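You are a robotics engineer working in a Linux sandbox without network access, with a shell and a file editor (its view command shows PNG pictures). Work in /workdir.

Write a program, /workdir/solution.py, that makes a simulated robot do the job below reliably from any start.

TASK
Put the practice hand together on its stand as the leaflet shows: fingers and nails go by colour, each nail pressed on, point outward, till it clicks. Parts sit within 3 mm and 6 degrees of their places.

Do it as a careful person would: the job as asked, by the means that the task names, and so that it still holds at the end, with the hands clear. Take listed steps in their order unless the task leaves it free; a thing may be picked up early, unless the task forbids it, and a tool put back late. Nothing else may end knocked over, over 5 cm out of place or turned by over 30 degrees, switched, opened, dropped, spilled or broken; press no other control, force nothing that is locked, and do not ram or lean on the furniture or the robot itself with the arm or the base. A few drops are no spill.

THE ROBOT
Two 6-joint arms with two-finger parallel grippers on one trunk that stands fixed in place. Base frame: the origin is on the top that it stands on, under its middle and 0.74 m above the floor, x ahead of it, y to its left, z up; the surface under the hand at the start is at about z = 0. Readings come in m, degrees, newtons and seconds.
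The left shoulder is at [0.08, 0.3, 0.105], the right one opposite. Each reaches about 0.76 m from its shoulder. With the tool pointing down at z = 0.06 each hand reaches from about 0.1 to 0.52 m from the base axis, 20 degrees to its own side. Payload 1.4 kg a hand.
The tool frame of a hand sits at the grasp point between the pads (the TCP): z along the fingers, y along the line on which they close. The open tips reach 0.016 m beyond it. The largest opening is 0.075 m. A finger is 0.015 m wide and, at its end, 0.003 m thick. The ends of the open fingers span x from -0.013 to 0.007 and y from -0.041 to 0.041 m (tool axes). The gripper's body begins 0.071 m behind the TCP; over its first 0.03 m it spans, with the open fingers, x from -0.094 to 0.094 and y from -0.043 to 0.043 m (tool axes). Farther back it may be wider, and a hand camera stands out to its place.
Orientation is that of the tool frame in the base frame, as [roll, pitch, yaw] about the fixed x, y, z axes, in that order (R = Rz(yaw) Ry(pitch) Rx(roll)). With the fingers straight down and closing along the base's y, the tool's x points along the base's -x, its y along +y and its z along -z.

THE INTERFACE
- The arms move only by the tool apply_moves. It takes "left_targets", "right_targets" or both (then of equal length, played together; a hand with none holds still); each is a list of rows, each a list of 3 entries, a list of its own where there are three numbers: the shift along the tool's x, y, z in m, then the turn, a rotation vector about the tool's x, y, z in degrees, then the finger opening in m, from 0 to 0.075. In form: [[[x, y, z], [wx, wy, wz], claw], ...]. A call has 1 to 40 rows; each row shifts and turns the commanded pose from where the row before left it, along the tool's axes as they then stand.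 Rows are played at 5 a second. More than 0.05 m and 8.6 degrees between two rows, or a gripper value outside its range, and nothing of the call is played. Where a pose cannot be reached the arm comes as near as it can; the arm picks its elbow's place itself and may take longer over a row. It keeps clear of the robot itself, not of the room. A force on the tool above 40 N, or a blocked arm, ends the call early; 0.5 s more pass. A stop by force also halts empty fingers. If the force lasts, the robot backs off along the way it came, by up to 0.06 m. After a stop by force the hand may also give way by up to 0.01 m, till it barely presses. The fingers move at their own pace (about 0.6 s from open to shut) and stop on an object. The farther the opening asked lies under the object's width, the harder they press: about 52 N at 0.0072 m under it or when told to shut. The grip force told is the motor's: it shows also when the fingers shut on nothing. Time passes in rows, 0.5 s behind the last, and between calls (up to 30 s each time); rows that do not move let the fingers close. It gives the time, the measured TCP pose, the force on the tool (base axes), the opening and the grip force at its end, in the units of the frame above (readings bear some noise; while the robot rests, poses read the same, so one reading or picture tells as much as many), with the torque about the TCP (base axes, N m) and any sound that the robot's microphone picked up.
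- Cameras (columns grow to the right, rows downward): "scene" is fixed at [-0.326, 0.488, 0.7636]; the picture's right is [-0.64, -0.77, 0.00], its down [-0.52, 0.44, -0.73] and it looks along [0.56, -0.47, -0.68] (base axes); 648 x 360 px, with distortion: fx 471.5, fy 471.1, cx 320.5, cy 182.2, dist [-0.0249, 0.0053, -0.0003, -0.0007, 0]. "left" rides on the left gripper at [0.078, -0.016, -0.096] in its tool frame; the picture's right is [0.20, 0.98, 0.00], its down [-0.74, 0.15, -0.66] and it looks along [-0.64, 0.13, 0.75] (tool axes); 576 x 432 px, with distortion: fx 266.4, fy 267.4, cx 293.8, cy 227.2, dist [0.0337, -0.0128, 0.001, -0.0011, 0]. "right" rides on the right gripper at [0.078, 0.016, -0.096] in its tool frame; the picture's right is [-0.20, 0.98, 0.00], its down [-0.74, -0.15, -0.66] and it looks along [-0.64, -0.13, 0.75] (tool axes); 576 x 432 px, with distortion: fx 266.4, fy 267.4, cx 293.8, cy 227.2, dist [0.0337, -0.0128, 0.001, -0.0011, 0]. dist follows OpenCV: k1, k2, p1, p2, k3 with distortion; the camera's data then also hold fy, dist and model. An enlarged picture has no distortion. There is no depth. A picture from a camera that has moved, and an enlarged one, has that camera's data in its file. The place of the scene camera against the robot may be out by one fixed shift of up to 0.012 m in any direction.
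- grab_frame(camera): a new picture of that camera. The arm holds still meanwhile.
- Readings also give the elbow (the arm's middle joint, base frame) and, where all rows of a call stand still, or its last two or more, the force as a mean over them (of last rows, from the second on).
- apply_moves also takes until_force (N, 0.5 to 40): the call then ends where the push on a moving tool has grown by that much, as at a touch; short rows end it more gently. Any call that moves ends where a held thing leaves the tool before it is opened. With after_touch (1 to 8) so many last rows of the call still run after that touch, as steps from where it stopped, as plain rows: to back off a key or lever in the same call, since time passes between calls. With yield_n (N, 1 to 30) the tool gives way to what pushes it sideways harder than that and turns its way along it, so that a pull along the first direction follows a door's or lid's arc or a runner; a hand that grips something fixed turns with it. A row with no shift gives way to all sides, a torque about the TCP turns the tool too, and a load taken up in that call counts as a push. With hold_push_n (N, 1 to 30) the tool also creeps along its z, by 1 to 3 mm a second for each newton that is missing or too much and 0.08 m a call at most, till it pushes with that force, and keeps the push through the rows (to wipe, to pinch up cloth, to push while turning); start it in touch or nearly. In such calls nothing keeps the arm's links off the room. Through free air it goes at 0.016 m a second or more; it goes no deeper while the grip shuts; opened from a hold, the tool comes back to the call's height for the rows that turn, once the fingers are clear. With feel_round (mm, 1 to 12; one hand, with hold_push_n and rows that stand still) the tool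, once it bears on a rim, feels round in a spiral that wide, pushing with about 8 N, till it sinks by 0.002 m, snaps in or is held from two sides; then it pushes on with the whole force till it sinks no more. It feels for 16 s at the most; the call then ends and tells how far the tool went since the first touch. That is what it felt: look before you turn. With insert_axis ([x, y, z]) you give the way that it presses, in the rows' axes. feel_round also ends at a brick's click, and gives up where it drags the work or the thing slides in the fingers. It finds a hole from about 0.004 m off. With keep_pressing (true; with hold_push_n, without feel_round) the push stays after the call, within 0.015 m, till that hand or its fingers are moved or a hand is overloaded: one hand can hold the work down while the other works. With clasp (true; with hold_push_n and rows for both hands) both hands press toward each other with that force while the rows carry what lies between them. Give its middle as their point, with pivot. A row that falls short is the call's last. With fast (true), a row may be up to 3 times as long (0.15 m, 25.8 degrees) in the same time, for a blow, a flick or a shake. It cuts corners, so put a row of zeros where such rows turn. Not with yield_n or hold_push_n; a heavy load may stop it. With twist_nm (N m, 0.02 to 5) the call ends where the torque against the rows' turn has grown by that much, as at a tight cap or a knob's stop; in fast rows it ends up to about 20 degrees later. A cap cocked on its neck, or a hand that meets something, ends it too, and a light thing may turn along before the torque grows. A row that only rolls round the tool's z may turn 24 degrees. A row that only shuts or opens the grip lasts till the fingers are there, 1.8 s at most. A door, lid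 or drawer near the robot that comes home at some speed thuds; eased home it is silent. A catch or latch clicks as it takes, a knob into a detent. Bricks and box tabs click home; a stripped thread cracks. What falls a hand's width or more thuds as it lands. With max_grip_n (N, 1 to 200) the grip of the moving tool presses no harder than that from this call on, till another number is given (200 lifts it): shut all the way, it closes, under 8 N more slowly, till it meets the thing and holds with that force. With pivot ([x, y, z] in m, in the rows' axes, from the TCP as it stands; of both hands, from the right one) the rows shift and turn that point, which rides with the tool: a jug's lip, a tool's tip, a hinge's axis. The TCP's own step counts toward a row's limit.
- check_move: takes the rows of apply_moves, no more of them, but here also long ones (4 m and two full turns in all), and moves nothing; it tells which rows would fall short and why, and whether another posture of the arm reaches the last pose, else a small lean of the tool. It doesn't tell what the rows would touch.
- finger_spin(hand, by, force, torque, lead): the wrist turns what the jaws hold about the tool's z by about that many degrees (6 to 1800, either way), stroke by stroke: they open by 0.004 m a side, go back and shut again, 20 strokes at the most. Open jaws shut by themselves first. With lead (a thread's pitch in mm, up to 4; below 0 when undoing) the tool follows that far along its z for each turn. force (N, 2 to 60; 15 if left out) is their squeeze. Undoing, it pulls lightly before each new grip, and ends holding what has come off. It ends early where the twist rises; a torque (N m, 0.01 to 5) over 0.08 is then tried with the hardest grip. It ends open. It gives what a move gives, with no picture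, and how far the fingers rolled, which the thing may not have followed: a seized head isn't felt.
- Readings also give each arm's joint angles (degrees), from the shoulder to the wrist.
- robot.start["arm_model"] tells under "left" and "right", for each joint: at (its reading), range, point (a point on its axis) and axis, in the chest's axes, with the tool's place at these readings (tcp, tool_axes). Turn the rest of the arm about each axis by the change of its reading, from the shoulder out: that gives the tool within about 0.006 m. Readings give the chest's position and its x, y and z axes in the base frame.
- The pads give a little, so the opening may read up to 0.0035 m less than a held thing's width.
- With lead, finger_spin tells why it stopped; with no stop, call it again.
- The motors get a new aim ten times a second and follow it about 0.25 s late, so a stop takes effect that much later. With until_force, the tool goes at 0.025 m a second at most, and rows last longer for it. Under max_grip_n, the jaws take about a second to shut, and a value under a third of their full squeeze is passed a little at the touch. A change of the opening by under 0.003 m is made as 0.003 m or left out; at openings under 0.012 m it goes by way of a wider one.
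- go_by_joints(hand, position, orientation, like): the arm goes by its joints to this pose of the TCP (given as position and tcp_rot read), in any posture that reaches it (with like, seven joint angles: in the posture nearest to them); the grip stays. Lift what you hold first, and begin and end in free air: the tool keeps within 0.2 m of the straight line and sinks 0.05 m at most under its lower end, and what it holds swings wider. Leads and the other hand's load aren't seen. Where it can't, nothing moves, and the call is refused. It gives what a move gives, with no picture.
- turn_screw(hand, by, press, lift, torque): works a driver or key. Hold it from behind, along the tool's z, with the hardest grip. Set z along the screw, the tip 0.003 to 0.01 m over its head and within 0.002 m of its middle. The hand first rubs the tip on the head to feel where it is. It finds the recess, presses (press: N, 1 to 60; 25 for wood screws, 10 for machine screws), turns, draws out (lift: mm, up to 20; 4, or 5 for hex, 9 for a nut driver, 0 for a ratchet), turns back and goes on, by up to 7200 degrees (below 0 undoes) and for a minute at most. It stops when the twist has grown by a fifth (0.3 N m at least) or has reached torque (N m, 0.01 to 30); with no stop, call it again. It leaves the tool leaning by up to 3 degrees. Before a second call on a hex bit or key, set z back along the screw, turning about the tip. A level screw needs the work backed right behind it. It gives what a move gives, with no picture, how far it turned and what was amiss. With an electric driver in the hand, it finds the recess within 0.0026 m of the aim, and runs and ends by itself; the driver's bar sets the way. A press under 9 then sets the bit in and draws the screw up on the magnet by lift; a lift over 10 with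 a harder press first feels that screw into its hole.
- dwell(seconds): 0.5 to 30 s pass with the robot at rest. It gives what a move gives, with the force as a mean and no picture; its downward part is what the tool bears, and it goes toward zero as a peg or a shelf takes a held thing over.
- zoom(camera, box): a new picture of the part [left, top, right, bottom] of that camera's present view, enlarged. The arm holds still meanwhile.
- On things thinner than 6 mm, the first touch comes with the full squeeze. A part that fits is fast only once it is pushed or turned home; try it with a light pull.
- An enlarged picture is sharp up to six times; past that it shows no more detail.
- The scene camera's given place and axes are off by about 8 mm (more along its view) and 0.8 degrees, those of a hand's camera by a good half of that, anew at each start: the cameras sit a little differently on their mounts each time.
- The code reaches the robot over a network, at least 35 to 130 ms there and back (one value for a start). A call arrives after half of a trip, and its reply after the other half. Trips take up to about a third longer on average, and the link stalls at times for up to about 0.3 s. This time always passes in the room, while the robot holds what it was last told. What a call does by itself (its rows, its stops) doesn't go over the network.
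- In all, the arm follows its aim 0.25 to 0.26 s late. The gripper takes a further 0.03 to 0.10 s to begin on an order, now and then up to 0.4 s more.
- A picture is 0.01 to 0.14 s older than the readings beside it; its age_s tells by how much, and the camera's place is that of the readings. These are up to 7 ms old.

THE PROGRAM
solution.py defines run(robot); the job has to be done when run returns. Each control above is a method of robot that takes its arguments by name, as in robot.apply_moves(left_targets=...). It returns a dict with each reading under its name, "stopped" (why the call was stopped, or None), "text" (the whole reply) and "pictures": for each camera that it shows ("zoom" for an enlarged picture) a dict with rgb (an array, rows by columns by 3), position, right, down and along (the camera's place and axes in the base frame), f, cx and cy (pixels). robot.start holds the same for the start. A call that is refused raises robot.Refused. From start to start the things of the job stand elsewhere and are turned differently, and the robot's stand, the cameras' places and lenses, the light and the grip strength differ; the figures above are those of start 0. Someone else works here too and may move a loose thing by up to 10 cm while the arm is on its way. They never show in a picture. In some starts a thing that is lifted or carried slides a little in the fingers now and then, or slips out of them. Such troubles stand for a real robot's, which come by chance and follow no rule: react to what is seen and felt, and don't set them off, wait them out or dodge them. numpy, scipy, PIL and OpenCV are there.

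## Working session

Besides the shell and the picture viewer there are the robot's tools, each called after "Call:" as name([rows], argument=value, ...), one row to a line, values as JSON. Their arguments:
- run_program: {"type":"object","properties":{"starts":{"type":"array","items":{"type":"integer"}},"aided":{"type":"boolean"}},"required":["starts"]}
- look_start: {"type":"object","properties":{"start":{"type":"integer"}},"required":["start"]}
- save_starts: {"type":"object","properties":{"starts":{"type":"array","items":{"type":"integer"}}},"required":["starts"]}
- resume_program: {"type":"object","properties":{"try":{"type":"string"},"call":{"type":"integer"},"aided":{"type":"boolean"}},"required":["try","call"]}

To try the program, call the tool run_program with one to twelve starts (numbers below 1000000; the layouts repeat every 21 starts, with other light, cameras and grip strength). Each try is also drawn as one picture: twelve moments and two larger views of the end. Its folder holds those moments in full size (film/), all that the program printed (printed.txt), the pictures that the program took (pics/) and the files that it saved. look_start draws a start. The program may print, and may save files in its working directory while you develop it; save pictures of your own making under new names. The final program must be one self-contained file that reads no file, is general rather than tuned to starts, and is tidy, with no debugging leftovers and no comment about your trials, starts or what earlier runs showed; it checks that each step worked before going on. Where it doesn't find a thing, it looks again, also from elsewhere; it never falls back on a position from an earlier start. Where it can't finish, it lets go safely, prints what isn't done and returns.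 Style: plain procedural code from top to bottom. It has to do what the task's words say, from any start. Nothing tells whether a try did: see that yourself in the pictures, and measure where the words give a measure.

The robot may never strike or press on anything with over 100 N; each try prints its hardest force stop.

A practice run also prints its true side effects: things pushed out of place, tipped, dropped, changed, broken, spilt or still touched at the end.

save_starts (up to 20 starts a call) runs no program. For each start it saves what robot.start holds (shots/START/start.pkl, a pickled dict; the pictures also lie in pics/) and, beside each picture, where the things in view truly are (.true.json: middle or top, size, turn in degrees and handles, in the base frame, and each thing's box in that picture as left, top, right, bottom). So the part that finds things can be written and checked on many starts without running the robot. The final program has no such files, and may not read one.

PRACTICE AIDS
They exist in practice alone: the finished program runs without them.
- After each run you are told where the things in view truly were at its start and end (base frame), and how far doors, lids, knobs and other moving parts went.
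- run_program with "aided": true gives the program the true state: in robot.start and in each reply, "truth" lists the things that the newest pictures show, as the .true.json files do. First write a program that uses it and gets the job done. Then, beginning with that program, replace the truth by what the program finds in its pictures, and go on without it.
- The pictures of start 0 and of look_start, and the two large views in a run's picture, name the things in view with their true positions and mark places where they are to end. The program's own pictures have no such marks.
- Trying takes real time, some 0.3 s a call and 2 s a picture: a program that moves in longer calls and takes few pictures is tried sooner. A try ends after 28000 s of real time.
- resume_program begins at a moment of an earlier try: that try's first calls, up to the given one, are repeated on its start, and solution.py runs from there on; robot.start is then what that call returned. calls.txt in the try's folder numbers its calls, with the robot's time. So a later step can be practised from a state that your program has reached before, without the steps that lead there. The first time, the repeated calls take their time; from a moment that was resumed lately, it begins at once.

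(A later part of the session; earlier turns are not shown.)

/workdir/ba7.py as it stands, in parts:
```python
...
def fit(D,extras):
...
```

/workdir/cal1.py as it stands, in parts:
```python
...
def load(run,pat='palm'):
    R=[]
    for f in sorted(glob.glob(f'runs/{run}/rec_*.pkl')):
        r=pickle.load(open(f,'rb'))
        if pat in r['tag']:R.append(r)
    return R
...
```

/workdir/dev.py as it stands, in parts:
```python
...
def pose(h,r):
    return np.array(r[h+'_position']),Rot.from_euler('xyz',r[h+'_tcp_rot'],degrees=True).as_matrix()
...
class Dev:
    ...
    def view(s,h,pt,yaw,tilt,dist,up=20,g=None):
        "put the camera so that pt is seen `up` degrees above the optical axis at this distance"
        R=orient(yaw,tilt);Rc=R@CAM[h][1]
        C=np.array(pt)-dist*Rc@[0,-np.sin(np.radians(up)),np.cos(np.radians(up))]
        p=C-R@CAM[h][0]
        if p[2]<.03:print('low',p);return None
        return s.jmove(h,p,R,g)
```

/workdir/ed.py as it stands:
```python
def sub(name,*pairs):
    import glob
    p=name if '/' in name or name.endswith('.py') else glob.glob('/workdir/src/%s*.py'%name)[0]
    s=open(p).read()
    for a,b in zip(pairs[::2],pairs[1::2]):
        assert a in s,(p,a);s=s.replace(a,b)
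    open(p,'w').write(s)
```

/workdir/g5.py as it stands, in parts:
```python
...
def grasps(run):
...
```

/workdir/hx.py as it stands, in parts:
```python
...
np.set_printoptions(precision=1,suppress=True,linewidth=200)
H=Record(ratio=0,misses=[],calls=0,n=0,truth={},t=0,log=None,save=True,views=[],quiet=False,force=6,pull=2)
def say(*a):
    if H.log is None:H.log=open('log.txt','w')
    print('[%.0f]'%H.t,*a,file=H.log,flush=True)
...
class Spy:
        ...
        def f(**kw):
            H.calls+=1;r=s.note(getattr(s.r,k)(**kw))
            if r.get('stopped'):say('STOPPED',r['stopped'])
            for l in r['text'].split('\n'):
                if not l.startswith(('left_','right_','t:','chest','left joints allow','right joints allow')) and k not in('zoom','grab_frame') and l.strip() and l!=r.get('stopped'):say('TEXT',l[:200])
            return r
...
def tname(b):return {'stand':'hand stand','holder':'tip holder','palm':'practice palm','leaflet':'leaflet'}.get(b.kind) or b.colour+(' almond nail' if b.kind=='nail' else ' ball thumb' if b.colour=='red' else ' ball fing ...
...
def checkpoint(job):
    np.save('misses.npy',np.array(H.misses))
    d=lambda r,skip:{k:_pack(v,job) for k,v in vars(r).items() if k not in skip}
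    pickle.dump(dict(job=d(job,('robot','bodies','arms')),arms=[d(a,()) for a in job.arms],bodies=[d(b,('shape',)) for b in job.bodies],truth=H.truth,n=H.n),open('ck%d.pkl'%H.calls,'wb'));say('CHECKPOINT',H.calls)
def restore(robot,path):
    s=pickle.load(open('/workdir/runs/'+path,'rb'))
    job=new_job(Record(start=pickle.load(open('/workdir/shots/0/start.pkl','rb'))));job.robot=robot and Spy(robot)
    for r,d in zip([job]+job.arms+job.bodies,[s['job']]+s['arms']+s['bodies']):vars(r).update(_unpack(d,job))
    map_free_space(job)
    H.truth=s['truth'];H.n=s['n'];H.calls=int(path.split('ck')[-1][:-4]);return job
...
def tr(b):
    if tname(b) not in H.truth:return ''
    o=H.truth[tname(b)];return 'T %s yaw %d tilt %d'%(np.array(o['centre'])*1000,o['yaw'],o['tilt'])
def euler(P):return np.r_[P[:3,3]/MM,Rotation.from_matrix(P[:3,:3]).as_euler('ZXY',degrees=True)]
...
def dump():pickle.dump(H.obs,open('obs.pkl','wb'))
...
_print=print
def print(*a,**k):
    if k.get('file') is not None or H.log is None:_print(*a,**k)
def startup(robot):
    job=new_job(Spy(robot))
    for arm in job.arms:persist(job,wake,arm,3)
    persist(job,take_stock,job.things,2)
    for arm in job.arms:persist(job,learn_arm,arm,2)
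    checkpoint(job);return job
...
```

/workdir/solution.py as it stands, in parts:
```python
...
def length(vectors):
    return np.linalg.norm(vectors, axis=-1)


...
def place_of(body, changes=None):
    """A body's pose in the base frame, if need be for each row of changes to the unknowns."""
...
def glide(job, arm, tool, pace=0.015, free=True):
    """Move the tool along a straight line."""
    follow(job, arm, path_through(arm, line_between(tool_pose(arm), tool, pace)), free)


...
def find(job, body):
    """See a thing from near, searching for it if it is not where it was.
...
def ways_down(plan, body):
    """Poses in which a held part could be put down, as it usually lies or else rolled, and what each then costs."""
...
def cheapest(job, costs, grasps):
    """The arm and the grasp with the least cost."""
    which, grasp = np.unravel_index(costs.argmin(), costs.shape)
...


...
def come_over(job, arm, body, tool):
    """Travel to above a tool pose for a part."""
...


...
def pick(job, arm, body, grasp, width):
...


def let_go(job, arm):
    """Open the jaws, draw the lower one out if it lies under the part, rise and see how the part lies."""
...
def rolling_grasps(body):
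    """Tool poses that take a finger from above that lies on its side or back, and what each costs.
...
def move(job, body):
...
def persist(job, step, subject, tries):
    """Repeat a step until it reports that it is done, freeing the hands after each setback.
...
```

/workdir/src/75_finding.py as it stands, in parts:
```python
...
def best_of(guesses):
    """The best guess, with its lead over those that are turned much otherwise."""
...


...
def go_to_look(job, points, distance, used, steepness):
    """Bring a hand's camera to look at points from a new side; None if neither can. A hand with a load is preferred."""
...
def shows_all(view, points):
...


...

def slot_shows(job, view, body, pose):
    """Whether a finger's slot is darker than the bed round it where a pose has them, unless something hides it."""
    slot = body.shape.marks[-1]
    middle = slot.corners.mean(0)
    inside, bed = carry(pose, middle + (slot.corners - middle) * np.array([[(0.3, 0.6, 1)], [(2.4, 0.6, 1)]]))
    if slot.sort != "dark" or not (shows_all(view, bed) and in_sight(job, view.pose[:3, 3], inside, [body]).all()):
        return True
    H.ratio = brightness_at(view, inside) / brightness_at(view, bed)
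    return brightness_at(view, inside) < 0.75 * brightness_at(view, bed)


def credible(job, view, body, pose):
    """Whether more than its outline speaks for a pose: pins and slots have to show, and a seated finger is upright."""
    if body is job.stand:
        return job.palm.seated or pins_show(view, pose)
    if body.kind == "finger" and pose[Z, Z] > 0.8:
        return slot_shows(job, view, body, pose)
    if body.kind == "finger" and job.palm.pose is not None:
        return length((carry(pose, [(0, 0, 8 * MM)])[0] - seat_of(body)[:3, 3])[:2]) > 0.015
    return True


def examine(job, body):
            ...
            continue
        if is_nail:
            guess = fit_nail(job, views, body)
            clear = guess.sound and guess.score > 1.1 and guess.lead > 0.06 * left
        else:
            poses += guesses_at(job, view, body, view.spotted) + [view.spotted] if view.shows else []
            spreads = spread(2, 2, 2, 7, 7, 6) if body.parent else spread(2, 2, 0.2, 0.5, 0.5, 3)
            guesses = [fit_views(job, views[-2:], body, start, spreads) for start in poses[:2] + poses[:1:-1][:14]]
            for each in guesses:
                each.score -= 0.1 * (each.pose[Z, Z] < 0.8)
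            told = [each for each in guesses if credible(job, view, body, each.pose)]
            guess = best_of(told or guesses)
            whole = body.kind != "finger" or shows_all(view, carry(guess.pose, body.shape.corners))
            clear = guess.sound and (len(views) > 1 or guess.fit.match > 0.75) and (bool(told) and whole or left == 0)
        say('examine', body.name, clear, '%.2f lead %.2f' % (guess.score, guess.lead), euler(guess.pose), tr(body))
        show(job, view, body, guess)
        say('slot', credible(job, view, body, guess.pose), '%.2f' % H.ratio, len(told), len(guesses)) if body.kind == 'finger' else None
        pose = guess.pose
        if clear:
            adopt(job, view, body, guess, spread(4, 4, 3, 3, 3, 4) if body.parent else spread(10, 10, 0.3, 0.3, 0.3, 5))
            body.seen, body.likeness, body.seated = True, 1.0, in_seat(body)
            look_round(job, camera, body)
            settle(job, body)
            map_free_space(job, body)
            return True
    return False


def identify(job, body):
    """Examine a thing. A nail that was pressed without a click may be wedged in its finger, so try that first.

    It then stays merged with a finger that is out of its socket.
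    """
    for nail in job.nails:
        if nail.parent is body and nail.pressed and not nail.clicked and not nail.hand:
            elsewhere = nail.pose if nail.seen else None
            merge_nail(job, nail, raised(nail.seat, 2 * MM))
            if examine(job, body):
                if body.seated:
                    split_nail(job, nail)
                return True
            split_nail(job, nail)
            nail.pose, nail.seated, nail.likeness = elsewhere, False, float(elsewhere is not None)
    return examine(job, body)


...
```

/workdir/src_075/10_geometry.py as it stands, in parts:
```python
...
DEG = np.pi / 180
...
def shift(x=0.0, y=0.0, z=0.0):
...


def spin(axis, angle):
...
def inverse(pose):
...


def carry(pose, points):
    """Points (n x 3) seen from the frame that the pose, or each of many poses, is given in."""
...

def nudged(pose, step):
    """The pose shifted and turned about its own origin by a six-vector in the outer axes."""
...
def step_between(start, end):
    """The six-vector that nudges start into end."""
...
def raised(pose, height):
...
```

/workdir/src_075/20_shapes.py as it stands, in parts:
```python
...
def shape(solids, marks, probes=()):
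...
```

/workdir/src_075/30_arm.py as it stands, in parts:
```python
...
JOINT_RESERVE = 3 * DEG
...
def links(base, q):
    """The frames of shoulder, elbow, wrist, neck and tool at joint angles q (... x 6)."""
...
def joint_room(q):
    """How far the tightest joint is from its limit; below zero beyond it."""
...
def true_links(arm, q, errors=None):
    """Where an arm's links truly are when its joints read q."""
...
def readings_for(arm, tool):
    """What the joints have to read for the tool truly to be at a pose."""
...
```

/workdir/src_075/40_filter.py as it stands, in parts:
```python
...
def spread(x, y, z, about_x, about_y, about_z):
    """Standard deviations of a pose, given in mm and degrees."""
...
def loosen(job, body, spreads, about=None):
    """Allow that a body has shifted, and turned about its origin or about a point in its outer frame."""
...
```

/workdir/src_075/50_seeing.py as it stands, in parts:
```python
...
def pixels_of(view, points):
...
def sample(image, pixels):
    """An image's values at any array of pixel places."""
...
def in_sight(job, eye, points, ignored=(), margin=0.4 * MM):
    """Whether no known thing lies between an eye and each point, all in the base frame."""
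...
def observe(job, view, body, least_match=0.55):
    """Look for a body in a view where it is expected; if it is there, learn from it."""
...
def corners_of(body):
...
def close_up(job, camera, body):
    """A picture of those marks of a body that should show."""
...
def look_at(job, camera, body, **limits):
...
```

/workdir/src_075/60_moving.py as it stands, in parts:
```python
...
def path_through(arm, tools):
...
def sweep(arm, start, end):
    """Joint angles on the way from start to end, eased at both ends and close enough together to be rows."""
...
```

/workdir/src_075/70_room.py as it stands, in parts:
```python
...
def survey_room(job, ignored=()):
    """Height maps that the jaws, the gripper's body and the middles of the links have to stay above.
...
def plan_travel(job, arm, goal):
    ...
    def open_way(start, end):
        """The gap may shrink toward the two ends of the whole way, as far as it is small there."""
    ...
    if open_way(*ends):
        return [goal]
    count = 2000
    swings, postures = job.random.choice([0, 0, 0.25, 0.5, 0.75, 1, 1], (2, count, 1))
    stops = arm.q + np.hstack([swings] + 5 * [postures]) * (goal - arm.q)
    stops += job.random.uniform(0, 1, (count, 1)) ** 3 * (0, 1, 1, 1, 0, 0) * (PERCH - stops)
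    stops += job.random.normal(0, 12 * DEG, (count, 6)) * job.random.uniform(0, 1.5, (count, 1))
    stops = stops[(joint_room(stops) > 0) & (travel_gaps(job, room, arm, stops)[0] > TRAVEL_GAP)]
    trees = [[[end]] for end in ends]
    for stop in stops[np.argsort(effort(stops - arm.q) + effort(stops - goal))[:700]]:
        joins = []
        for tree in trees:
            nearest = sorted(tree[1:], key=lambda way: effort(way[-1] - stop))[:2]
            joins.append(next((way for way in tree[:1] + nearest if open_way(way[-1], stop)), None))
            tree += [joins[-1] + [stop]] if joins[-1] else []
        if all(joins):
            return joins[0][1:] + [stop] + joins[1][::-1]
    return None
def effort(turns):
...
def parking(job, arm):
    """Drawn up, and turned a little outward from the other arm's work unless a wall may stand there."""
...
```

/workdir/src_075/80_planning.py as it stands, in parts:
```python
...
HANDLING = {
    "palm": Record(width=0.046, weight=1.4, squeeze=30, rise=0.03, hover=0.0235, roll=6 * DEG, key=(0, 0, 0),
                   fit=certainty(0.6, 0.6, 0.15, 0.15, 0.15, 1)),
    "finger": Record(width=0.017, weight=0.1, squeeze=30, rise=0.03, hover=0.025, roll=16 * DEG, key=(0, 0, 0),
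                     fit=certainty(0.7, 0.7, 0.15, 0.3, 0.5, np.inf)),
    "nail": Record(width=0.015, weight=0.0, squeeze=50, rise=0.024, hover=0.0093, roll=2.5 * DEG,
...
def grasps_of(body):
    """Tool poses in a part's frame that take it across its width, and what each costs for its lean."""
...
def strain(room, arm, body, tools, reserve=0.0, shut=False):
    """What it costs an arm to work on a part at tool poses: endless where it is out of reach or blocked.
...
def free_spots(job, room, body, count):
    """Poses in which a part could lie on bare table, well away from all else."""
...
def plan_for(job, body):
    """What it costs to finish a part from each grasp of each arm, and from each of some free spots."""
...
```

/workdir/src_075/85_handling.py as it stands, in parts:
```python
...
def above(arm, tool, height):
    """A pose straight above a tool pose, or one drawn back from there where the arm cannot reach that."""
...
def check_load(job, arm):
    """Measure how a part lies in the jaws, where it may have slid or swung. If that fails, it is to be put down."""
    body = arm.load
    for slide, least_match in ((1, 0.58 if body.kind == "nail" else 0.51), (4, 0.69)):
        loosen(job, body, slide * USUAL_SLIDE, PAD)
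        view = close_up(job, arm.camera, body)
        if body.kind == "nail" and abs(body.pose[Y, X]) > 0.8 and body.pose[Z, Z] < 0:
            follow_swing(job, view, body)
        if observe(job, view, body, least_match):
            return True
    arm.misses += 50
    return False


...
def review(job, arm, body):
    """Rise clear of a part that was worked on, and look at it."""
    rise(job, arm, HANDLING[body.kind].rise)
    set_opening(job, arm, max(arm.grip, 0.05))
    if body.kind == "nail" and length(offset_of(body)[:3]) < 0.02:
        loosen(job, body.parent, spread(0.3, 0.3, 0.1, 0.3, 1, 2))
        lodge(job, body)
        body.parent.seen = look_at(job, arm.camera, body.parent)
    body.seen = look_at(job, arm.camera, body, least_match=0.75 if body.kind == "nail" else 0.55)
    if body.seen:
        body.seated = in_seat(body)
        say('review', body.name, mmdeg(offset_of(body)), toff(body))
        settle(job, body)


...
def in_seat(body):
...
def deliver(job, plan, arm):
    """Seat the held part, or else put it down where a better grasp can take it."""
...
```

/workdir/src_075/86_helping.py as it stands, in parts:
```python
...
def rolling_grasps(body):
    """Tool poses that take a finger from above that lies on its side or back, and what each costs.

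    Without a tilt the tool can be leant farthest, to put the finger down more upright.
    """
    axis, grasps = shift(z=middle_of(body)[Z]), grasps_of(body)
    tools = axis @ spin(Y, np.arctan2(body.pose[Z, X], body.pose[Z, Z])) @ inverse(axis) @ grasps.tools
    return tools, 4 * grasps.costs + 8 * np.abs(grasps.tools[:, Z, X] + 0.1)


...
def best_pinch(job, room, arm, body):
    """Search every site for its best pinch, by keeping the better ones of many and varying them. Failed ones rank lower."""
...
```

View /workdir/v/a.png

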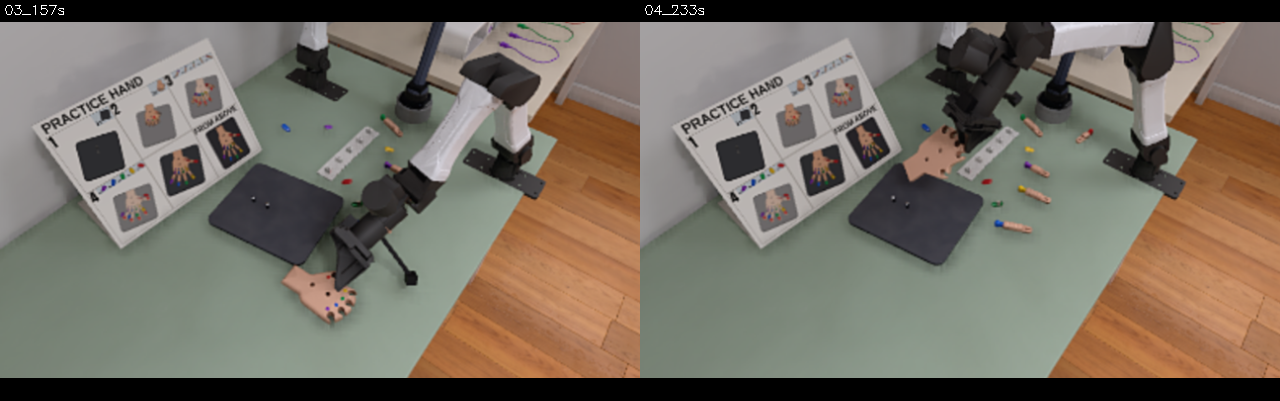

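```bash
cd /workdir && grep -n "def tool_pose" -A6 src/*.py; grep -n "def readings_for" -A14 src/*.py; grep -n "def true_angles\|def actual" -A8 src/*.py; grep -n "TRAVEL_GAP =" src/*.py; grep -n "def clearance" -A26 src/70_room.py; grep -n "def sample" -A10 src/*.py; grep -n "def pixels_of" -A6 src/*.py; grep -n "def nudged" -A10 src/*.py; ls runs/074_start583/ck* runs/074_start573/ck* runs/074_start574/ck* runs/074_start581/ck*| tr '\n' ' '
```

```text
src/30_arm.py:105:def tool_pose(arm, errors=None):
src/30_arm.py-106-    return true_links(arm, arm.q, errors)[-1]
src/30_arm.py-107-
src/30_arm.py-108-
src/30_arm.py-109-def readings_for(arm, tool):
src/30_arm.py-110-    """What the joints have to read for the tool truly to be at a pose."""
src/30_arm.py-111-    truly = joints_for(arm.base, tool)
src/30_arm.py:109:def readings_for(arm, tool):
src/30_arm.py-110-    """What the joints have to read for the tool truly to be at a pose."""
src/30_arm.py-111-    truly = joints_for(arm.base, tool)
src/30_arm.py-112-    q, near = truly.copy(), joint_room(truly) > -2.5 * MOST_FOOTING_TURN
src/30_arm.py-113-    for _ in range(5):
src/30_arm.py-114-        q[near] = truly[near] - footing_turns(arm, q[near], arm.errors)
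src/30_arm.py-115-    return q - droop(arm.base, q) - joint_errors(arm, arm.errors)
src/70_room.py:8:TRAVEL_GAP = 0.018
81:def clearance(room, arm, q, opening, cargo=None, wide=False):
82-    """How far an arm at read joint angles (n x 6) stays from things and itself: plainly, and warily (2 x n).
83-
84-    Cargo is points in the tool frame. With wide, the jaws keep as far away as the gripper's body.
85-    """
86-    balls, tool = arm_balls(arm, q)
87-    jaws = jaw_points(opening) if cargo is None else np.vstack([jaw_points(opening), cargo])
88-    tests = [(balls[:, 3:-3], room.links, COARSE), (carry(tool, GRIPPER_POINTS), room.body, FINE),
89-             (carry(tool, jaws), room.body if wide else [room.jaws] * 2, FINE)]
90-    tests = [(points[..., Z], maps, cells_of(points, cell)) for points, maps, cell in tests]
91-    gaps = np.min([[(levels - heights[cells]).min(-1) for heights in maps] for levels, maps, cells in tests], 0)
92-    from_upper_arm = length(balls[:, -3:, None] - balls[:, None, :5]).min((1, 2)) - 1.8 * LINK_RADIUS
93-    from_other_shoulder = length((balls - arm.foot * (1, -1, 1))[..., :2]).min(-1) - 2.7 * LINK_RADIUS
94-    return np.minimum(gaps, np.minimum(from_upper_arm, from_other_shoulder))
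95-
96-
97-def other_arm(job, arm):
98-    return next(each for each in job.arms if each is not arm)
99-
100-
101-def gap_to_arm(arm, q, balls):
102-    """How far an arm at read joint angles (n x 6) stays from the balls of another."""
103-    return length(arm_balls(arm, q)[0][:, :, None] - balls[..., None, :, :]).min((1, 2)) - 2.6 * LINK_RADIUS
104-
105-
106-def travel_gaps(job, room, arm, q):
107-    """How far an arm at read joint angles (n x 6) stays from things and from the other arm (2 x n)."""
src/50_seeing.py:45:def sample(image, pixels):
src/50_seeing.py-46-    """An image's values at any array of pixel places."""
src/50_seeing.py-47-    flat = pixels.reshape(-1, 2).astype(np.float32)
src/50_seeing.py-48-    padded = np.pad(flat, ((0, -len(flat) % 1024), (0, 0))).reshape(-1, 1024, 2)
src/50_seeing.py-49-    values = cv2.remap(image, padded, None, cv2.INTER_LINEAR, borderMode=cv2.BORDER_REPLICATE)
src/50_seeing.py-50-    return values.reshape((-1,) + image.shape[2:])[:len(flat)].reshape(pixels.shape[:-1] + image.shape[2:])
src/50_seeing.py-51-
src/50_seeing.py-52-
src/50_seeing.py-53-def wide_view(job, camera, tiles):
src/50_seeing.py-54-    """All of a camera's view, put together from so many enlarged pictures a side."""
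src/50_seeing.py-55-    view = Record(camera=camera, focal=camera.focal * tiles, centre=(camera.centre + 0.5) * tiles - 0.5,
src/50_seeing.py:26:def pixels_of(view, points):
src/50_seeing.py-27-    return project(view, carry(inverse(view.pose), points))
src/50_seeing.py-28-
src/50_seeing.py-29-
src/50_seeing.py-30-def within(lens, pixels, border=2):
src/50_seeing.py-31-    return ((pixels > border) & (pixels < lens.size - 1 - border)).all(-1)
src/50_seeing.py-32-
src/10_geometry.py:60:def nudged(pose, step):
src/10_geometry.py-61-    """The pose shifted and turned about its own origin by a six-vector in the outer axes."""
src/10_geometry.py-62-    step = np.asarray(step, float)
src/10_geometry.py-63-    turn = Rotation.from_rotvec(step[..., 3:].reshape(-1, 3)).as_matrix().reshape(step.shape[:-1] + (3, 3))
src/10_geometry.py-64-    result = pose + np.zeros(step.shape[:-1] + (4, 4))
src/10_geometry.py-65-    result[..., :3, :3] = turn @ pose[..., :3, :3]
src/10_geometry.py-66-    result[..., :3, 3] += step[..., :3]
src/10_geometry.py-67-    return result
src/10_geometry.py-68-
src/10_geometry.py-69-
src/10_geometry.py-70-def step_between(start, end):
runs/074_start573/ck1019.pkl runs/074_start573/ck1033.pkl runs/074_start573/ck1043.pkl runs/074_start573/ck219.pkl runs/074_start573/ck259.pkl runs/074_start573/ck373.pkl runs/074_start573/ck439.pkl runs/074_start573/ck486.pkl runs/074_start573/ck565.pkl runs/074_start573/ck62.pkl runs/074_start573/ck669.pkl runs/074_start573/ck759.pkl runs/074_start573/ck864.pkl runs/074_start573/ck930.pkl runs/074_start574/ck1100.pkl runs/074_start574/ck1114.pkl runs/074_start574/ck1135.pkl runs/074_start574/ck1149.pkl runs/074_start574/ck237.pkl runs/074_start574/ck292.pkl runs/074_start574/ck335.pkl runs/074_start574/ck412.pkl runs/074_start574/ck456.pkl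 runs/074_start574/ck527.pkl runs/074_start574/ck637.pkl runs/074_start574/ck809.pkl runs/074_start574/ck83.pkl runs/074_start574/ck885.pkl runs/074_start574/ck955.pkl runs/074_start581/ck1002.pkl runs/074_start581/ck1298.pkl runs/074_start581/ck1313.pkl runs/074_start581/ck196.pkl runs/074_start581/ck303.pkl runs/074_start581/ck347.pkl runs/074_start581/ck388.pkl runs/074_start581/ck438.pkl runs/074_start581/ck509.pkl runs/074_start581/ck572.pkl runs/074_start581/ck61.pkl runs/074_start581/ck656.pkl runs/074_start581/ck893.pkl runs/074_start583/ck1035.pkl runs/074_start583/ck1049.pkl runs/074_start583/ck186.pkl runs/074_start583/ck229.pkl runs/074_start583/ck280.pkl runs/074_start583/ck329.pkl runs/074_start583/ck443.pkl runs/074_start583/ck485.pkl runs/074_start583/ck595.pkl runs/074_start583/ck60.pkl runs/074_start583/ck646.pkl runs/074_start583/ck756.pkl runs/074_start583/ck876.pkl 
```

```bash
cd /workdir && python3 - <<'E'
from ed import sub
sub('70','''def plan_travel(job, arm, goal):''','''def flat_arcs(job, arm, goal):
    """Stops along ever wider arcs to a goal, on which a load stays level and near the table."""
    start, end = true_links(arm, np.array([arm.q, goal]))[-1]
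    shares = np.array([0.08, 0.25, 0.5, 0.75, 0.92])[:, None]
    bulges = job.random.uniform((-0.15, -0.15, 0.02), (0.15, 0.15, 0.08), (60, 3)) * np.linspace(0.1, 1, 60)[:, None]
    bulges = np.pad(bulges, ((0, 0), (0, 3)))[:, None] * 2 * np.sqrt(shares * (1 - shares))
    arcs = readings_for(arm, nudged(start, shares * step_between(start, end) + bulges))
    return [[*stops, goal] for stops in arcs[joint_room(arcs).min(-1) > -JOINT_RESERVE / 2]]


def plan_travel(job, arm, goal):''',
'''    if open_way(*ends):
        return [goal]
''','''    for stops in (flat_arcs(job, arm, goal) if arm.load is not None and effort(goal - arm.q) > 0.3 else []) + [[goal]]:
        if all(open_way(*leg) for leg in zip([arm.q] + stops, stops)):
            return stops
''')
E
cat > tv1.py <<'E'
"height and tilt of a carried load between random spots"
import sys,hx,time
from hx import *
hx.H.log=open('/dev/null','w')
out={}
for ck in ('074_start583/ck60.pkl','074_start573/ck62.pkl','074_start579/ck111.pkl'):
  job=restore(None,ck);rng=np.random.default_rng(1)
  for body in (job.palm,job.fingers[1],job.nails[2]):
    if body.pose is None:continue
    room=survey_room(job,[body]);job.random=np.random.default_rng(2);spots=free_spots(job,room,body,300);g=grasps_of(body);old=body.pose;n=0
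    for a in job.arms:a.q=parking(job,a)
    while n<12:
        arm=job.arms[rng.integers(2)];k=rng.integers(len(g.tools));grasp=g.tools[k]
        if g.costs[k]>1:continue
        c=strain(room,arm,body,spots@grasp);ok=np.flatnonzero(c<1)
        if len(ok)<2:continue
        a,b=rng.choice(ok,2,False);q=readings_for(arm,np.array([raised(spots[a]@grasp,.03),raised(spots[b]@grasp,.055)]))
        if joint_room(q).min()<0:continue
        arm.q=q[0];arm.load=body;body.hand=arm;body.pose=inverse(grasp);arm.opening=HANDLING[body.kind].width;arm.grip=0
        t=time.time();stops=plan_travel(job,arm,q[1]);t=time.time()-t;n+=1
        if stops is None:r=(np.nan,np.nan,0,t,0)
        else:
            path=np.vstack([sweep(arm,s,e) for s,e in zip([arm.q]+stops,stops)]);P=true_links(arm,path)[-1]@body.pose
            r=(P[:,Z,3].max()*1000,np.arccos(P[:,Z,Z].min())/DEG,len(path),t,len(stops))
        out.setdefault(body.kind,[]).append(r)
        arm.load=None;body.hand=None;body.pose=old;arm.q=parking(job,arm)
for k,v in out.items():v=np.array(v);print(k,len(v),'none',np.isnan(v[:,0]).sum(),'arcs',(v[:,4]==6).sum());print(np.nanpercentile(v[:,:4],[50,80,95,100],0).T)
E
(SRC=/workdir/src_075 python3 tv1.py > v/o1.txt 2>&1 &) ; python3 tv1.py; sleep 3; echo OLD; cat v/o1.txt
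```

```text
OLD
```

```bash
cd /workdir && sed -i 's/print(k,len/hx._print(k,len/; s/;print(np.nanp/;hx._print(np.nanp/' tv1.py; (SRC=/workdir/src_075 python3 tv1.py > v/o1.txt 2>&1 &) ; time python3 tv1.py; sleep 3; echo OLD; cat v/o1.txt
```

```text
palm 36 none 0 arcs 28
[[56.1 57.2 65.5 97.8]
 [ 0.2  0.8  3.8 23.6]
 [26.  38.  44.  45. ]
 [ 0.1  0.1  0.1  0.3]]
finger 36 none 0 arcs 26
[[55.8 56.8 70.5 91.7]
 [ 0.2  8.2 27.6 37.7]
 [30.  38.  44.2 49. ]
 [ 0.1  0.1  0.6  1.5]]
nail 36 none 0 arcs 33
[[61.9 63.  64.4 67.6]
 [24.  24.  25.1 45.4]
 [27.  34.  42.5 53. ]
 [ 0.1  0.1  0.4  1.5]]
OLD
palm 36 none 0 arcs 0
[[55.  55.  71.1 97.8]
 [ 2.6  6.1 17.2 25.8]
 [16.5 28.  33.8 44. ]
 [ 0.   0.1  0.2  0.4]]
finger 36 none 0 arcs 0
[[ 55.   57.8  80.4 108.2]
 [  3.5  15.3  23.   36.4]
 [ 19.5  32.   40.5  49. ]
 [  0.    0.1   0.5   1. ]]
nail 36 none 0 arcs 0
[[60.9 62.  69.3 77.6]
 [24.  24.1 31.8 43.6]
 [16.  24.  39.5 53. ]
 [ 0.   0.1  0.6  1.5]]
real	0m14.836s
user	0m14.386s
sys	0m0.188s
```

```bash
cd /workdir && python3 - <<'E'
from ed import sub
sub('70','''    for stops in (flat_arcs(job, arm, goal) if arm.load is not None and effort(goal - arm.q) > 0.3 else []) + [[goal]]:''','''    for stops in [[goal]] + ([] if arm.load is None else flat_arcs(job, arm, goal)):''')
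E
cat > tv2.py <<'E'
"height and tilt of the pinched palm on its way to a spot"
import sys,hx,time
from hx import *
hx.H.log=open('/dev/null','w')
out=[]
for ck in ('074_start583/ck60.pkl','074_start573/ck62.pkl','074_start574/ck83.pkl','074_start581/ck61.pkl'):
  job=restore(None,ck);rng=np.random.default_rng(1);body=job.palm;job.part=body;old=body.pose
  for a in job.arms:a.q=parking(job,a);a.failures=[]
  job.random=np.random.default_rng(2);plan=plan_for(job,body)
  for n in range(9):
    job.random=np.random.default_rng(n)
    body.pose=shift(rng.uniform(.66,.72),rng.uniform(.06,.16)*np.sign(old[1,3]))@spin(Z,rng.uniform(-3,3))
    arm=job.arms[0] if job.arms[0].foot[1]*old[1,3]>0 else job.arms[1]
    best=best_pinch(job,plan.room,arm,body)
    if best.merit<0:continue
    grasp=best.grasp;arm.q=readings_for(arm,above(arm,body.pose@grasp,.03));arm.load=body;body.hand=arm;body.pose=inverse(grasp);arm.opening=.014;arm.grip=0;arm.gape=best.opening;arm.misses=50
    got=[];hx.put_down=lambda job,arm,spot:got.append(spot);deliver(job,plan,arm)
    goal=path_through(arm,[above(arm,above(arm,got[0]@grasp,.03),.025)])[0]
    t=time.time();stops=plan_travel(job,arm,goal);t=time.time()-t
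    if stops is None:r=(np.nan,np.nan,0,t,0,0)
    else:
        path=np.vstack([sweep(arm,s,e) for s,e in zip([arm.q]+stops,stops)]);P=true_links(arm,path)[-1]@body.pose
        r=(P[:,Z,3].max()*1000,np.arccos(P[:,Z,Z].min())/DEG,len(path),t,len(stops),effort(goal-arm.q))
    out.append(r);arm.load=None;body.hand=None;arm.q=parking(job,arm)
hx._print(np.array(out).T)
E
(SRC=/workdir/src_075 python3 tv2.py > v/o1.txt 2>&1 &) ; time python3 tv2.py; sleep 4; echo OLD; cat v/o1.txt
```

```text
[[45.6 55.  62.6 58.3 55.  55.  69.9 55.  58.3 55.  76.3 64.6 58.5 57.3 55.  55.  67.3 55.  56.1 85.7 65.4 55.  55.  67.4 55.  55.5 55.  56.1 57.  55.  56.1 56.9 59.1 55. ]
 [ 1.4  0.2  0.7  0.3  0.9  1.3 15.   0.2  0.7  9.9  0.4  0.9  2.6  0.3  3.8 11.8  0.4  5.3  0.4  4.  13.8  3.4  0.2  9.5  0.4  1.   1.4  1.1  1.9  1.8  1.5  1.   0.1  1.1]
 [42.  14.  36.  32.  20.  12.  23.  15.   9.  15.  14.  11.  10.  30.   9.  16.  12.  16.  30.  18.  22.  14.  13.  20.  30.  30.  33.  30.  34.   8.  34.  34.  22.  33. ]
 [ 0.2  0.   0.1  0.1  0.   0.   0.   0.   0.   0.   0.   0.1  0.   0.1  0.   0.   0.   0.   0.1  0.   0.   0.   0.   0.   0.1  0.1  0.1  0.1  0.1  0.   0.1  0.1  0.   0.1]
 [ 6.   1.   6.   6.   1.   1.   1.   1.   1.   1.   1.   1.   1.   6.   1.   1.   1.   1.   6.   1.   1.   1.   1.   1.   6.   6.   6.   6.   6.   1.   6.   6.   1.   6. ]
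 [ 1.   0.6  0.9  0.9  1.3  0.8  2.9  0.7  1.6  2.2  2.4  1.9  1.9  1.3  1.3  2.1  2.   0.8  0.6  2.6  2.6  0.9  0.7  2.5  0.7  0.9  2.4  2.6  2.5  0.7  2.5  2.5  1.9  2.6]]
OLD
[[86.4 55.  55.  56.5 55.  55.  69.9 55.  58.3 55.  76.3 64.6 58.5 61.3 55.  55.  67.3 55.  55.  85.7 65.4 55.  55.  67.4 55.  55.  55.  55.  73.4 55.  60.4 60.9 59.1 57.8]
 [17.7  0.2  9.5  2.7  0.9  1.3 15.   0.2  0.7  9.9  0.4  0.9  2.6  5.5  3.8 11.8  0.4  5.3  4.9  4.  13.8  3.4  0.2  9.5  6.4  8.8 17.4 16.1 25.   1.8 20.5 14.1  0.1 15.1]
 [37.  14.  33.  22.  20.  12.  23.  15.   9.  15.  14.  11.  10.  20.   9.  16.  12.  16.  20.  18.  22.  14.  13.  20.  20.  21.  24.  22.  27.   8.  26.  25.  22.  23. ]
 [ 0.6  0.1  0.3  0.1  0.   0.   0.   0.   0.   0.   0.   0.   0.   0.1  0.   0.   0.   0.   0.1  0.   0.   0.   0.   0.   0.1  0.2  0.1  0.1  0.2  0.   0.1  0.1  0.   0.1]
 [ 4.   1.   4.   2.   1.   1.   1.   1.   1.   1.   1.   1.   1.   2.   1.   1.   1.   1.   2.   1.   1.   1.   1.   1.   2.   2.   2.   2.   2.   1.   2.   2.   1.   2. ]
 [ 1.   0.6  0.9  0.9  1.3  0.8  2.9  0.7  1.6  2.2  2.4  1.9  1.9  1.3  1.3  2.1  2.   0.8  0.6  2.6  2.6  0.9  0.7  2.5  0.7  0.9  2.4  2.6  2.5  0.7  2.5  2.5  1.9  2.6]]
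real	2m10.010s
user	1m59.430s
sys	0m7.686s
```

```bash
cd /workdir && python3 - <<'E'
from ed import sub
sub('70','''    trees = [[[end]] for end in ends]
    for stop in stops[np.argsort(effort(stops - arm.q) + effort(stops - goal))[:700]]:''',
'''    heights = 0 if arm.load is None else (links(arm.base, stops)[-1] @ arm.load.pose)[:, Z, 3]
    trees = [[[end]] for end in ends]
    for stop in stops[np.argsort(effort(stops - arm.q) + effort(stops - goal) + 10 * heights)[:700]]:''')
sub('75','''def slot_shows(job, view, body, pose):
    """Whether a finger's slot is darker than the bed round it where a pose has them, unless something hides it."""
    slot = body.shape.marks[-1]
    middle = slot.corners.mean(0)
    inside, bed = carry(pose, middle + (slot.corners - middle) * np.array([[(0.3, 0.6, 1)], [(2.4, 0.6, 1)]]))
    if slot.sort != "dark" or not (shows_all(view, bed) and in_sight(job, view.pose[:3, 3], inside, [body]).all()):
        return True
''','''def tip_in_view(job, view, body, pose):
    """Whether nothing hides a finger's slot, or the nail on it. Only they tell for sure which side is up."""
    corners = carry(pose, body.shape.marks[-1].corners)
    return shows_all(view, corners) and in_sight(job, view.pose[:3, 3], corners, [body]).all()


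def slot_shows(job, view, body, pose):
    """Whether a finger's slot is darker than the bed round it where a pose has them, unless something hides it."""
    slot = body.shape.marks[-1]
    middle = slot.corners.mean(0)
    inside, bed = carry(pose, middle + (slot.corners - middle) * np.array([[(0.3, 0.6, 1)], [(2.4, 0.6, 1)]]))
    if slot.sort != "dark" or not (shows_all(view, bed) and tip_in_view(job, view, body, pose)):
        return True
''',
'''def credible(job, view, body, pose):''','''def colour_shows(view, body, pose):
    """Whether a finger's ball, and the nail on it, have its colour where a pose has them."""
    marks = [carry(pose, part.corners) for part in body.shape.marks if part.sort == body.colour]
    H.colour = [sample(view.signs[body.colour], pixels_of(view, points)).mean() for points in marks]
    return all(sample(view.signs[body.colour], pixels_of(view, points)).mean() > -0.6 for points in marks)


def credible(job, view, body, pose):''',
'''            for each in guesses:
                each.score -= 0.1 * (each.pose[Z, Z] < 0.8)
            told = [each for each in guesses if credible(job, view, body, each.pose)]
            guess = best_of(told or guesses)
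            whole = body.kind != "finger" or shows_all(view, carry(guess.pose, body.shape.corners))
            clear = guess.sound and (len(views) > 1 or guess.fit.match > 0.75) and (bool(told) and whole or left == 0)
''','''            for each in guesses:
                each.score -= 0.1 * (each.pose[Z, Z] < 0.8)
            told = [each for each in guesses if credible(job, view, body, each.pose)]
            guess, proven = best_of(told or guesses), bool(told)
            clear = guess.sound and (len(views) > 1 or guess.fit.match > 0.75 and guess.pose[Z, Z] > 0.8)
            if body.kind == "finger":
                clear &= colour_shows(view, body, guess.pose)
                proven &= shows_all(view, carry(guess.pose, body.shape.corners))
                proven &= body.seated or tip_in_view(job, view, body, guess.pose)
            clear &= proven or left == 0
''',
'''len(told), len(guesses)) if''','''len(told), len(guesses), 'colour', np.array(H.colour), 'proven', proven) if''',
'''def identify(job, body):''','''def lies_as_before(job, body):
    """Whether a part that lay flat is seen to have slid a little at most."""
    camera = go_to_look(job, corners_of(body), 0.2, [], 60 * DEG)
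    loosen(job, body, spread(2, 2, 0.2, 0.3, 0.3, 2))
    body.seen = camera is not None and look_at(job, camera, body, least_match=0.75)
    if body.seen:
        body.seated = in_seat(body)
    say('as before', body.name, body.seen, body.seated, tr(body))
    return body.seen


def identify(job, body):''',
'''            elsewhere = nail.pose if nail.seen else None
''','''            if body.seated and lies_as_before(job, body):
                return True
            elsewhere = nail.pose if nail.seen else None
''')
sub('85','''    body.seen = look_at(job, arm.camera, body, least_match=0.75 if body.kind == "nail" else 0.55)
''','''    view = close_up(job, arm.camera, body)
    body.seen = observe(job, view, body, 0.75 if body.kind == "nail" else 0.55)
    if body.kind == "finger":
        body.seen &= body.pose[Z, Z] > 0.9 and slot_shows(job, view, body, body.pose)
        say('UNPROVEN', body.name, euler(body.pose), H.ratio, tr(body)) if not body.seen else None
''','''    """Rise clear of a part that was worked on, and look at it."""''','''    """Rise clear of a part that was worked on, and look at it. A finger counts as seen only if it lies upright."""''')
sub('86','''    Without a tilt the tool can be leant farthest, to put the finger down more upright.
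''','''    The tool leans toward the finger's top, and has no tilt, so that it can roll the finger as far upright as may be.
''','''    return tools, 4 * grasps.costs + 8 * np.abs(grasps.tools[:, Z, X] + 0.1)''',
'''    rolls = np.abs(np.arctan2(tools[:, X, Z], -tools[:, Z, Z]))
    return tools, 2 * grasps.costs + 8 * np.abs(grasps.tools[:, Z, X] + 0.1) + rolls / (6 * DEG)''')
E
sed -i 's/H=Record(ratio=0,/H=Record(colour=[],ratio=0,/' hx.py; sed -n '/^def identify/,/^def look_round/p' src/75_finding.py; grep -n "def solids_of" -A6 src/*.py; grep -ah "RESULT\|SPOILT" runs/0[3-6]*/log.txt | head -30; grep -ah "^\[[0-9]*\] slot" runs/07[0-4]*/log.txt | awk '{print $4}' | sort -n | awk '{a[NR]=$1} END{print NR; for(i=1;i<=20;i++) printf "%s ", a[int(NR*i/20)]; print ""}'
```

```text
def identify(job, body):
    """Examine a thing. A nail that was pressed without a click may be wedged in its finger, so try that first.

    It then stays merged with a finger that is out of its socket.
    """
    for nail in job.nails:
        if nail.parent is body and nail.pressed and not nail.clicked and not nail.hand:
            if body.seated and lies_as_before(job, body):
                return True
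            elsewhere = nail.pose if nail.seen else None
            merge_nail(job, nail, raised(nail.seat, 2 * MM))
            if examine(job, body):
                if body.seated:
                    split_nail(job, nail)
                return True
            split_nail(job, nail)
            nail.pose, nail.seated, nail.likeness = elsewhere, False, float(elsewhere is not None)
    return examine(job, body)


def look_round(job, camera, body):
src/50_seeing.py:68:def solids_of(body):
src/50_seeing.py-69-    return jaw_solids(body.hand.opening) if body.kind == "jaws" else body.shape.solids
src/50_seeing.py-70-
src/50_seeing.py-71-
src/50_seeing.py-72-def in_sight(job, eye, points, ignored=(), margin=0.4 * MM):
src/50_seeing.py-73-    """Whether no known thing lies between an eye and each point, all in the base frame."""
src/50_seeing.py-74-    clear = np.ones(len(points), bool)
    persist(job,spoil,body,4);say('SPOILT',tr(body))
    persist(job,spoil,body,4);say('SPOILT',tr(body))
    persist(job,spoil,body,4);say('SPOILT',tr(body))
    persist(job,spoil,body,4);say('SPOILT',tr(body))
[290] SPOILT T [183. -41.   8.] yaw -106 tilt 0
[292] RESULT True T [183. -41.   8.] yaw -106 tilt 0
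[436] SPOILT T [ 219. -163.    8.] yaw -145 tilt 0
[438] RESULT True T [ 219. -163.    8.] yaw -145 tilt 0
[562] SPOILT T [223.   5.   8.] yaw -124 tilt 0
[565] RESULT True T [223.   5.   8.] yaw -124 tilt 0
[234] SPOILT T [ 382. -456.    8.] yaw 130 tilt 0
[237] RESULT True T [ 382. -456.    8.] yaw 130 tilt 0
[377] SPOILT T [ 478. -599.    8.] yaw 28 tilt 0
[379] RESULT True T [ 478. -599.    8.] yaw 28 tilt 0
[494] SPOILT T [ 241. -377.    8.] yaw 99 tilt 0
[497] RESULT True T [ 241. -377.    8.] yaw 99 tilt 0
[240] SPOILT T [322. 159.   8.] yaw 21 tilt 0
[281] RESULT True T [111. 125.   8.] yaw 17 tilt 0
[450] SPOILT T [260. 135.   8.] yaw 84 tilt 0
[454] RESULT True T [260. 135.   8.] yaw 84 tilt 0
[490] SPOILT T [362. 197.   8.] yaw 73 tilt 0
[550] RESULT True T [416. 170.   8.] yaw 62 tilt 0
[2888] RESULT True TRUE off [ 0.6 -0.5 -0.2  1. ] tilt 0
204
0.15 0.17 0.18 0.19 0.20 0.21 0.21 0.22 0.23 0.25 0.26 0.27 0.28 0.29 0.31 0.33 0.34 0.36 0.40 1.37 
```

```bash
cd /workdir && cat > sol_roll.py <<'E'
import sys; sys.path.insert(0,'/workdir')
import hx,traceback
from hx import *
def spoil(job,body):
    if not body.seen and not body.hand:find(job,body)
    say('STATE',euler(place_of(body)),tr(body))
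    if H.truth[tname(body)]['tilt']>150 and not body.hand:return True
    plan=plan_for(job,body)
    if not body.hand:
        g=grasps_of(body);tools,_=rolling_grasps(body);rolls=np.abs(np.arctan2(tools[:,X,Z],-tools[:,Z,Z]))
        costs=8*np.abs(g.tools[:,Z,X]+.1)-rolls/(6*DEG)+np.array([strain(plan.room,a,body,body.pose@tools) for a in job.arms])
        arm,grasp=cheapest(job,costs,tools);pick(job,arm,body,grasp,.017);say('HELD',euler(place_of(body)),tr(body))
    arm=body.hand;grasp=inverse(body.pose)
    spots,costs=ways_down(plan,body)
    if body.pose[Z,Z]<-.5:spots=raised(spots,.03)
    rolls=np.arctan2(-spots[:,Z,X],spots[:,Z,Z])/DEG
    costs=-np.abs(rolls)/5+strain(plan.room,arm,body,spots@grasp,JOINT_RESERVE/2)+2*length(spots[:,:3,3]-place_of(body)[:3,3])
    spot=spots[costs.argmin()];say('SPOIL',euler(spot))
    come_over(job,arm,body,spot@grasp);glide(job,arm,spot@grasp);say('RELEASE',tr(body));let_go(job,arm);body.seen=False
    return False
def mend(job,body):
    if not body.seen and not body.hand:find(job,body)
    say('MEND',body.name,euler(place_of(body)),tr(body))
    if not body.hand and body.pose[Z,Z]>.9:return True
    move(job,body);return False
_lg=hx.let_go
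def lg(job,arm):say('LETGO',euler(place_of(arm.load)),tr(arm.load));_lg(job,arm)
hx.let_go=lg
_cl=hx.check_load
def cl(job,arm):r=_cl(job,arm);say('LOAD',r,euler(place_of(arm.load)),tr(arm.load));return r
hx.check_load=cl
def run(robot):
    try:
        job=startup(robot)
        persist(job,lambda job,b:find(job,b) or True,job.stand,2)
        persist(job,lambda job,b:find(job,b) or True,job.palm,2)
        fs=sorted([f for f in job.fingers if f.pose is not None],key=lambda f:min(abs(length(f.pose[:3,3]-a.foot)-.33) for a in job.arms))
        for body in fs[:2]:
            job.part=body
            persist(job,spoil,body,5);say('SPOILT',tr(body))
            say('RESULT',persist(job,mend,body,7),tr(body));checkpoint(job)
    except Exception:hx.say('EXC',traceback.format_exc()[-1200:])
    hx.dump();hx.say('END calls',hx.H.calls,'cpu',hx.time.process_time())
E
cp sol_roll.py solution.py
```

```text
(no output)
```

Call:
run_program(starts=[585,586,589], aided=true)

```text
start 585: the program ran to its end; ended at 833 s after 498 calls; force stops 0; side effects: none; picture: runs/076_start585/film.png
truly, at the start (base frame, m): hand stand middle [0.318, -0.087, 0.015], turned 89.0 degrees; practice palm middle [0.252, 0.239, 0.011], turned -69.0 degrees; red ball thumb middle [0.071, -0.464, 0.008], turned -111.0 degrees; yellow ball finger middle [0.256, -0.292, 0.008], turned 108.0 degrees; green ball finger middle [0.225, -0.578, 0.008], turned 163.0 degrees; blue ball finger middle [0.151, -0.243, 0.008], turned 83.0 degrees; purple ball finger middle [0.241, -0.365, 0.008], turned -144.0 degrees; red almond nail middle [0.343, -0.309, 0.02], turned 90.0 degrees; yellow almond nail middle [0.278, -0.516, 0.006], turned 35.0 degrees; green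 almond nail middle [0.423, -0.256, 0.006], turned 153.0 degrees; blue almond nail middle [0.467, -0.333, 0.006], turned -179.0 degrees; purple almond nail middle [0.434, -0.434, 0.006], turned -117.0 degrees; tip holder middle [0.347, -0.355, 0.01], turned 90.0 degrees; leaflet middle [0.589, -0.052, 0.133], turned -85.0 degrees
truly, at the end (base frame, m): hand stand middle [0.318, -0.087, 0.015], turned 89.0 degrees; practice palm middle [0.252, 0.239, 0.011], turned -69.0 degrees; red ball thumb middle [0.071, -0.464, 0.008], turned -111.0 degrees; yellow ball finger middle [0.363, -0.655, 0.008], turned -58.0 degrees; green ball finger middle [0.215, -0.646, 0.008], turned 49.0 degrees; blue ball finger middle [0.151, -0.243, 0.008], turned 83.0 degrees; purple ball finger middle [0.241, -0.365, 0.008], turned -144.0 degrees; red almond nail middle [0.343, -0.309, 0.02], turned 90.0 degrees; yellow almond nail middle [0.278, -0.516, 0.006], turned 35.0 degrees; green almond nail middle [0.423, -0.256, 0.006], turned 153.0 degrees; blue almond nail middle [0.467, -0.333, 0.006], turned -179.0 degrees; tip holder middle [0.347, -0.355, 0.01], turned 90.0 degrees; tall glass middle [0.69, -0.649, 0.075], turned -90.0 degrees; art brush middle [0.697, -0.668, 0.126], turned -72.0 degrees; art brush middle [0.705, -0.635, 0.125], turned 5.0 degrees; art brush middle [0.707, -0.662, 0.126], turned -40.0 degrees

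start 586: the program ran to its end; ended at 683 s after 413 calls; force stops 0; side effects: none; picture: runs/076_start586/film.png
truly, at the start (base frame, m): hand stand middle [0.288, 0.171, 0.015], turned 88.0 degrees; practice palm middle [0.299, 0.395, 0.011], turned 114.0 degrees; red ball thumb middle [0.144, -0.15, 0.008], turned -74.0 degrees; yellow ball finger middle [0.303, -0.005, 0.008], turned -71.0 degrees; green ball finger middle [0.264, -0.318, 0.008], turned 0.0 degrees; blue ball finger middle [0.172, -0.007, 0.008], turned 72.0 degrees; purple ball finger middle [0.237, -0.184, 0.008], turned 124.0 degrees; red almond nail middle [0.266, -0.104, 0.006], turned 94.0 degrees; yellow almond nail middle [0.358, -0.319, 0.006], turned 8.0 degrees; green almond nail middle [0.343, -0.063, 0.02], turned 90.0 degrees; blue almond nail middle [0.418, -0.084, 0.006], turned -7.0 degrees; purple almond nail middle [0.245, -0.238, 0.006], turned 53.0 degrees; tip holder middle [0.347, -0.155, 0.01], turned 90.0 degrees; leaflet middle [0.598, 0.039, 0.133], turned -77.0 degrees; tall glass middle [0.69, -0.449, 0.075], turned -90.0 degrees; art brush middle [0.705, -0.435, 0.125], turned 5.0 degrees
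truly, at the end (base frame, m): hand stand middle [0.288, 0.171, 0.015], turned 88.0 degrees; practice palm middle [0.299, 0.395, 0.011], turned 114.0 degrees; red ball thumb middle [0.144, -0.15, 0.008], turned -74.0 degrees; yellow ball finger middle [0.374, 0.007, 0.008], turned -44.0 degrees; green ball finger middle [0.264, -0.318, 0.008], turned 0.0 degrees; blue ball finger middle [0.25, 0.0, 0.008], turned -36.0 degrees; purple ball finger middle [0.237, -0.184, 0.008], turned 124.0 degrees; red almond nail middle [0.266, -0.104, 0.006], turned 94.0 degrees; yellow almond nail middle [0.358, -0.319, 0.006], turned 8.0 degrees; green almond nail middle [0.337, -0.059, 0.02], turned 86.0 degrees; blue almond nail middle [0.412, -0.034, 0.005], turned -25.0 degrees; purple almond nail middle [0.245, -0.238, 0.006], turned 53.0 degrees; tip holder middle [0.334, -0.151, 0.01], turned 86.0 degrees; leaflet middle [0.598, 0.039, 0.133], turned -77.0 degrees

start 589: the program ran to its end; ended at 963 s after 548 calls; force stops 0; side effects: none; picture: runs/076_start589/film.png
truly, at the start (base frame, m): hand stand middle [0.508, -0.066, 0.015], turned 9.0 degrees; practice palm middle [0.712, 0.081, 0.011], turned -6.0 degrees; red ball thumb middle [0.04, 0.122, 0.008], turned -101.0 degrees; yellow ball finger middle [0.3, 0.124, 0.008], turned 8.0 degrees; green ball finger middle [0.092, -0.014, 0.008], turned -22.0 degrees; blue ball finger middle [0.352, 0.148, 0.008], turned 15.0 degrees; purple ball finger middle [0.226, 0.085, 0.008], turned 3.0 degrees; red almond nail middle [0.336, 0.011, 0.006], turned -155.0 degrees; yellow almond nail middle [0.176, 0.032, 0.006], turned 51.0 degrees; green almond nail middle [0.377, 0.07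, 0.006], turned 52.0 degrees; blue almond nail middle [0.277, -0.236, 0.006], turned 4.0 degrees; purple almond nail middle [0.203, -0.147, 0.006], turned 79.0 degrees; leaflet middle [0.58, -0.344, 0.133], turned 175.0 degrees; tip holder middle [0.245, -0.047, 0.01], turned 0.0 degrees
truly, at the end (base frame, m): hand stand middle [0.508, -0.066, 0.015], turned 9.0 degrees; practice palm middle [0.712, 0.081, 0.011], turned -6.0 degrees; red ball thumb middle [0.04, 0.122, 0.008], turned -101.0 degrees; yellow ball finger middle [0.438, 0.135, 0.008], turned 7.0 degrees; green ball finger middle [0.13, 0.083, 0.008], turned 18.0 degrees; blue ball finger middle [0.352, 0.148, 0.008], turned 15.0 degrees; purple ball finger middle [0.224, 0.085, 0.008], turned 8.0 degrees; red almond nail middle [0.336, 0.011, 0.006], turned -155.0 degrees; yellow almond nail middle [0.176, 0.032, 0.006], turned 51.0 degrees; green almond nail middle [0.377, 0.07, 0.006], turned 52.0 degrees; blue almond nail middle [0.277, -0.236, 0.006], turned 4.0 degrees; purple almond nail middle [0.203, -0.147, 0.006], turned 79.0 degrees; tip holder middle [0.245, -0.047, 0.01], turned 0.0 degrees; leaflet middle [0.58, -0.344, 0.133], turned 175.0 degrees
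```

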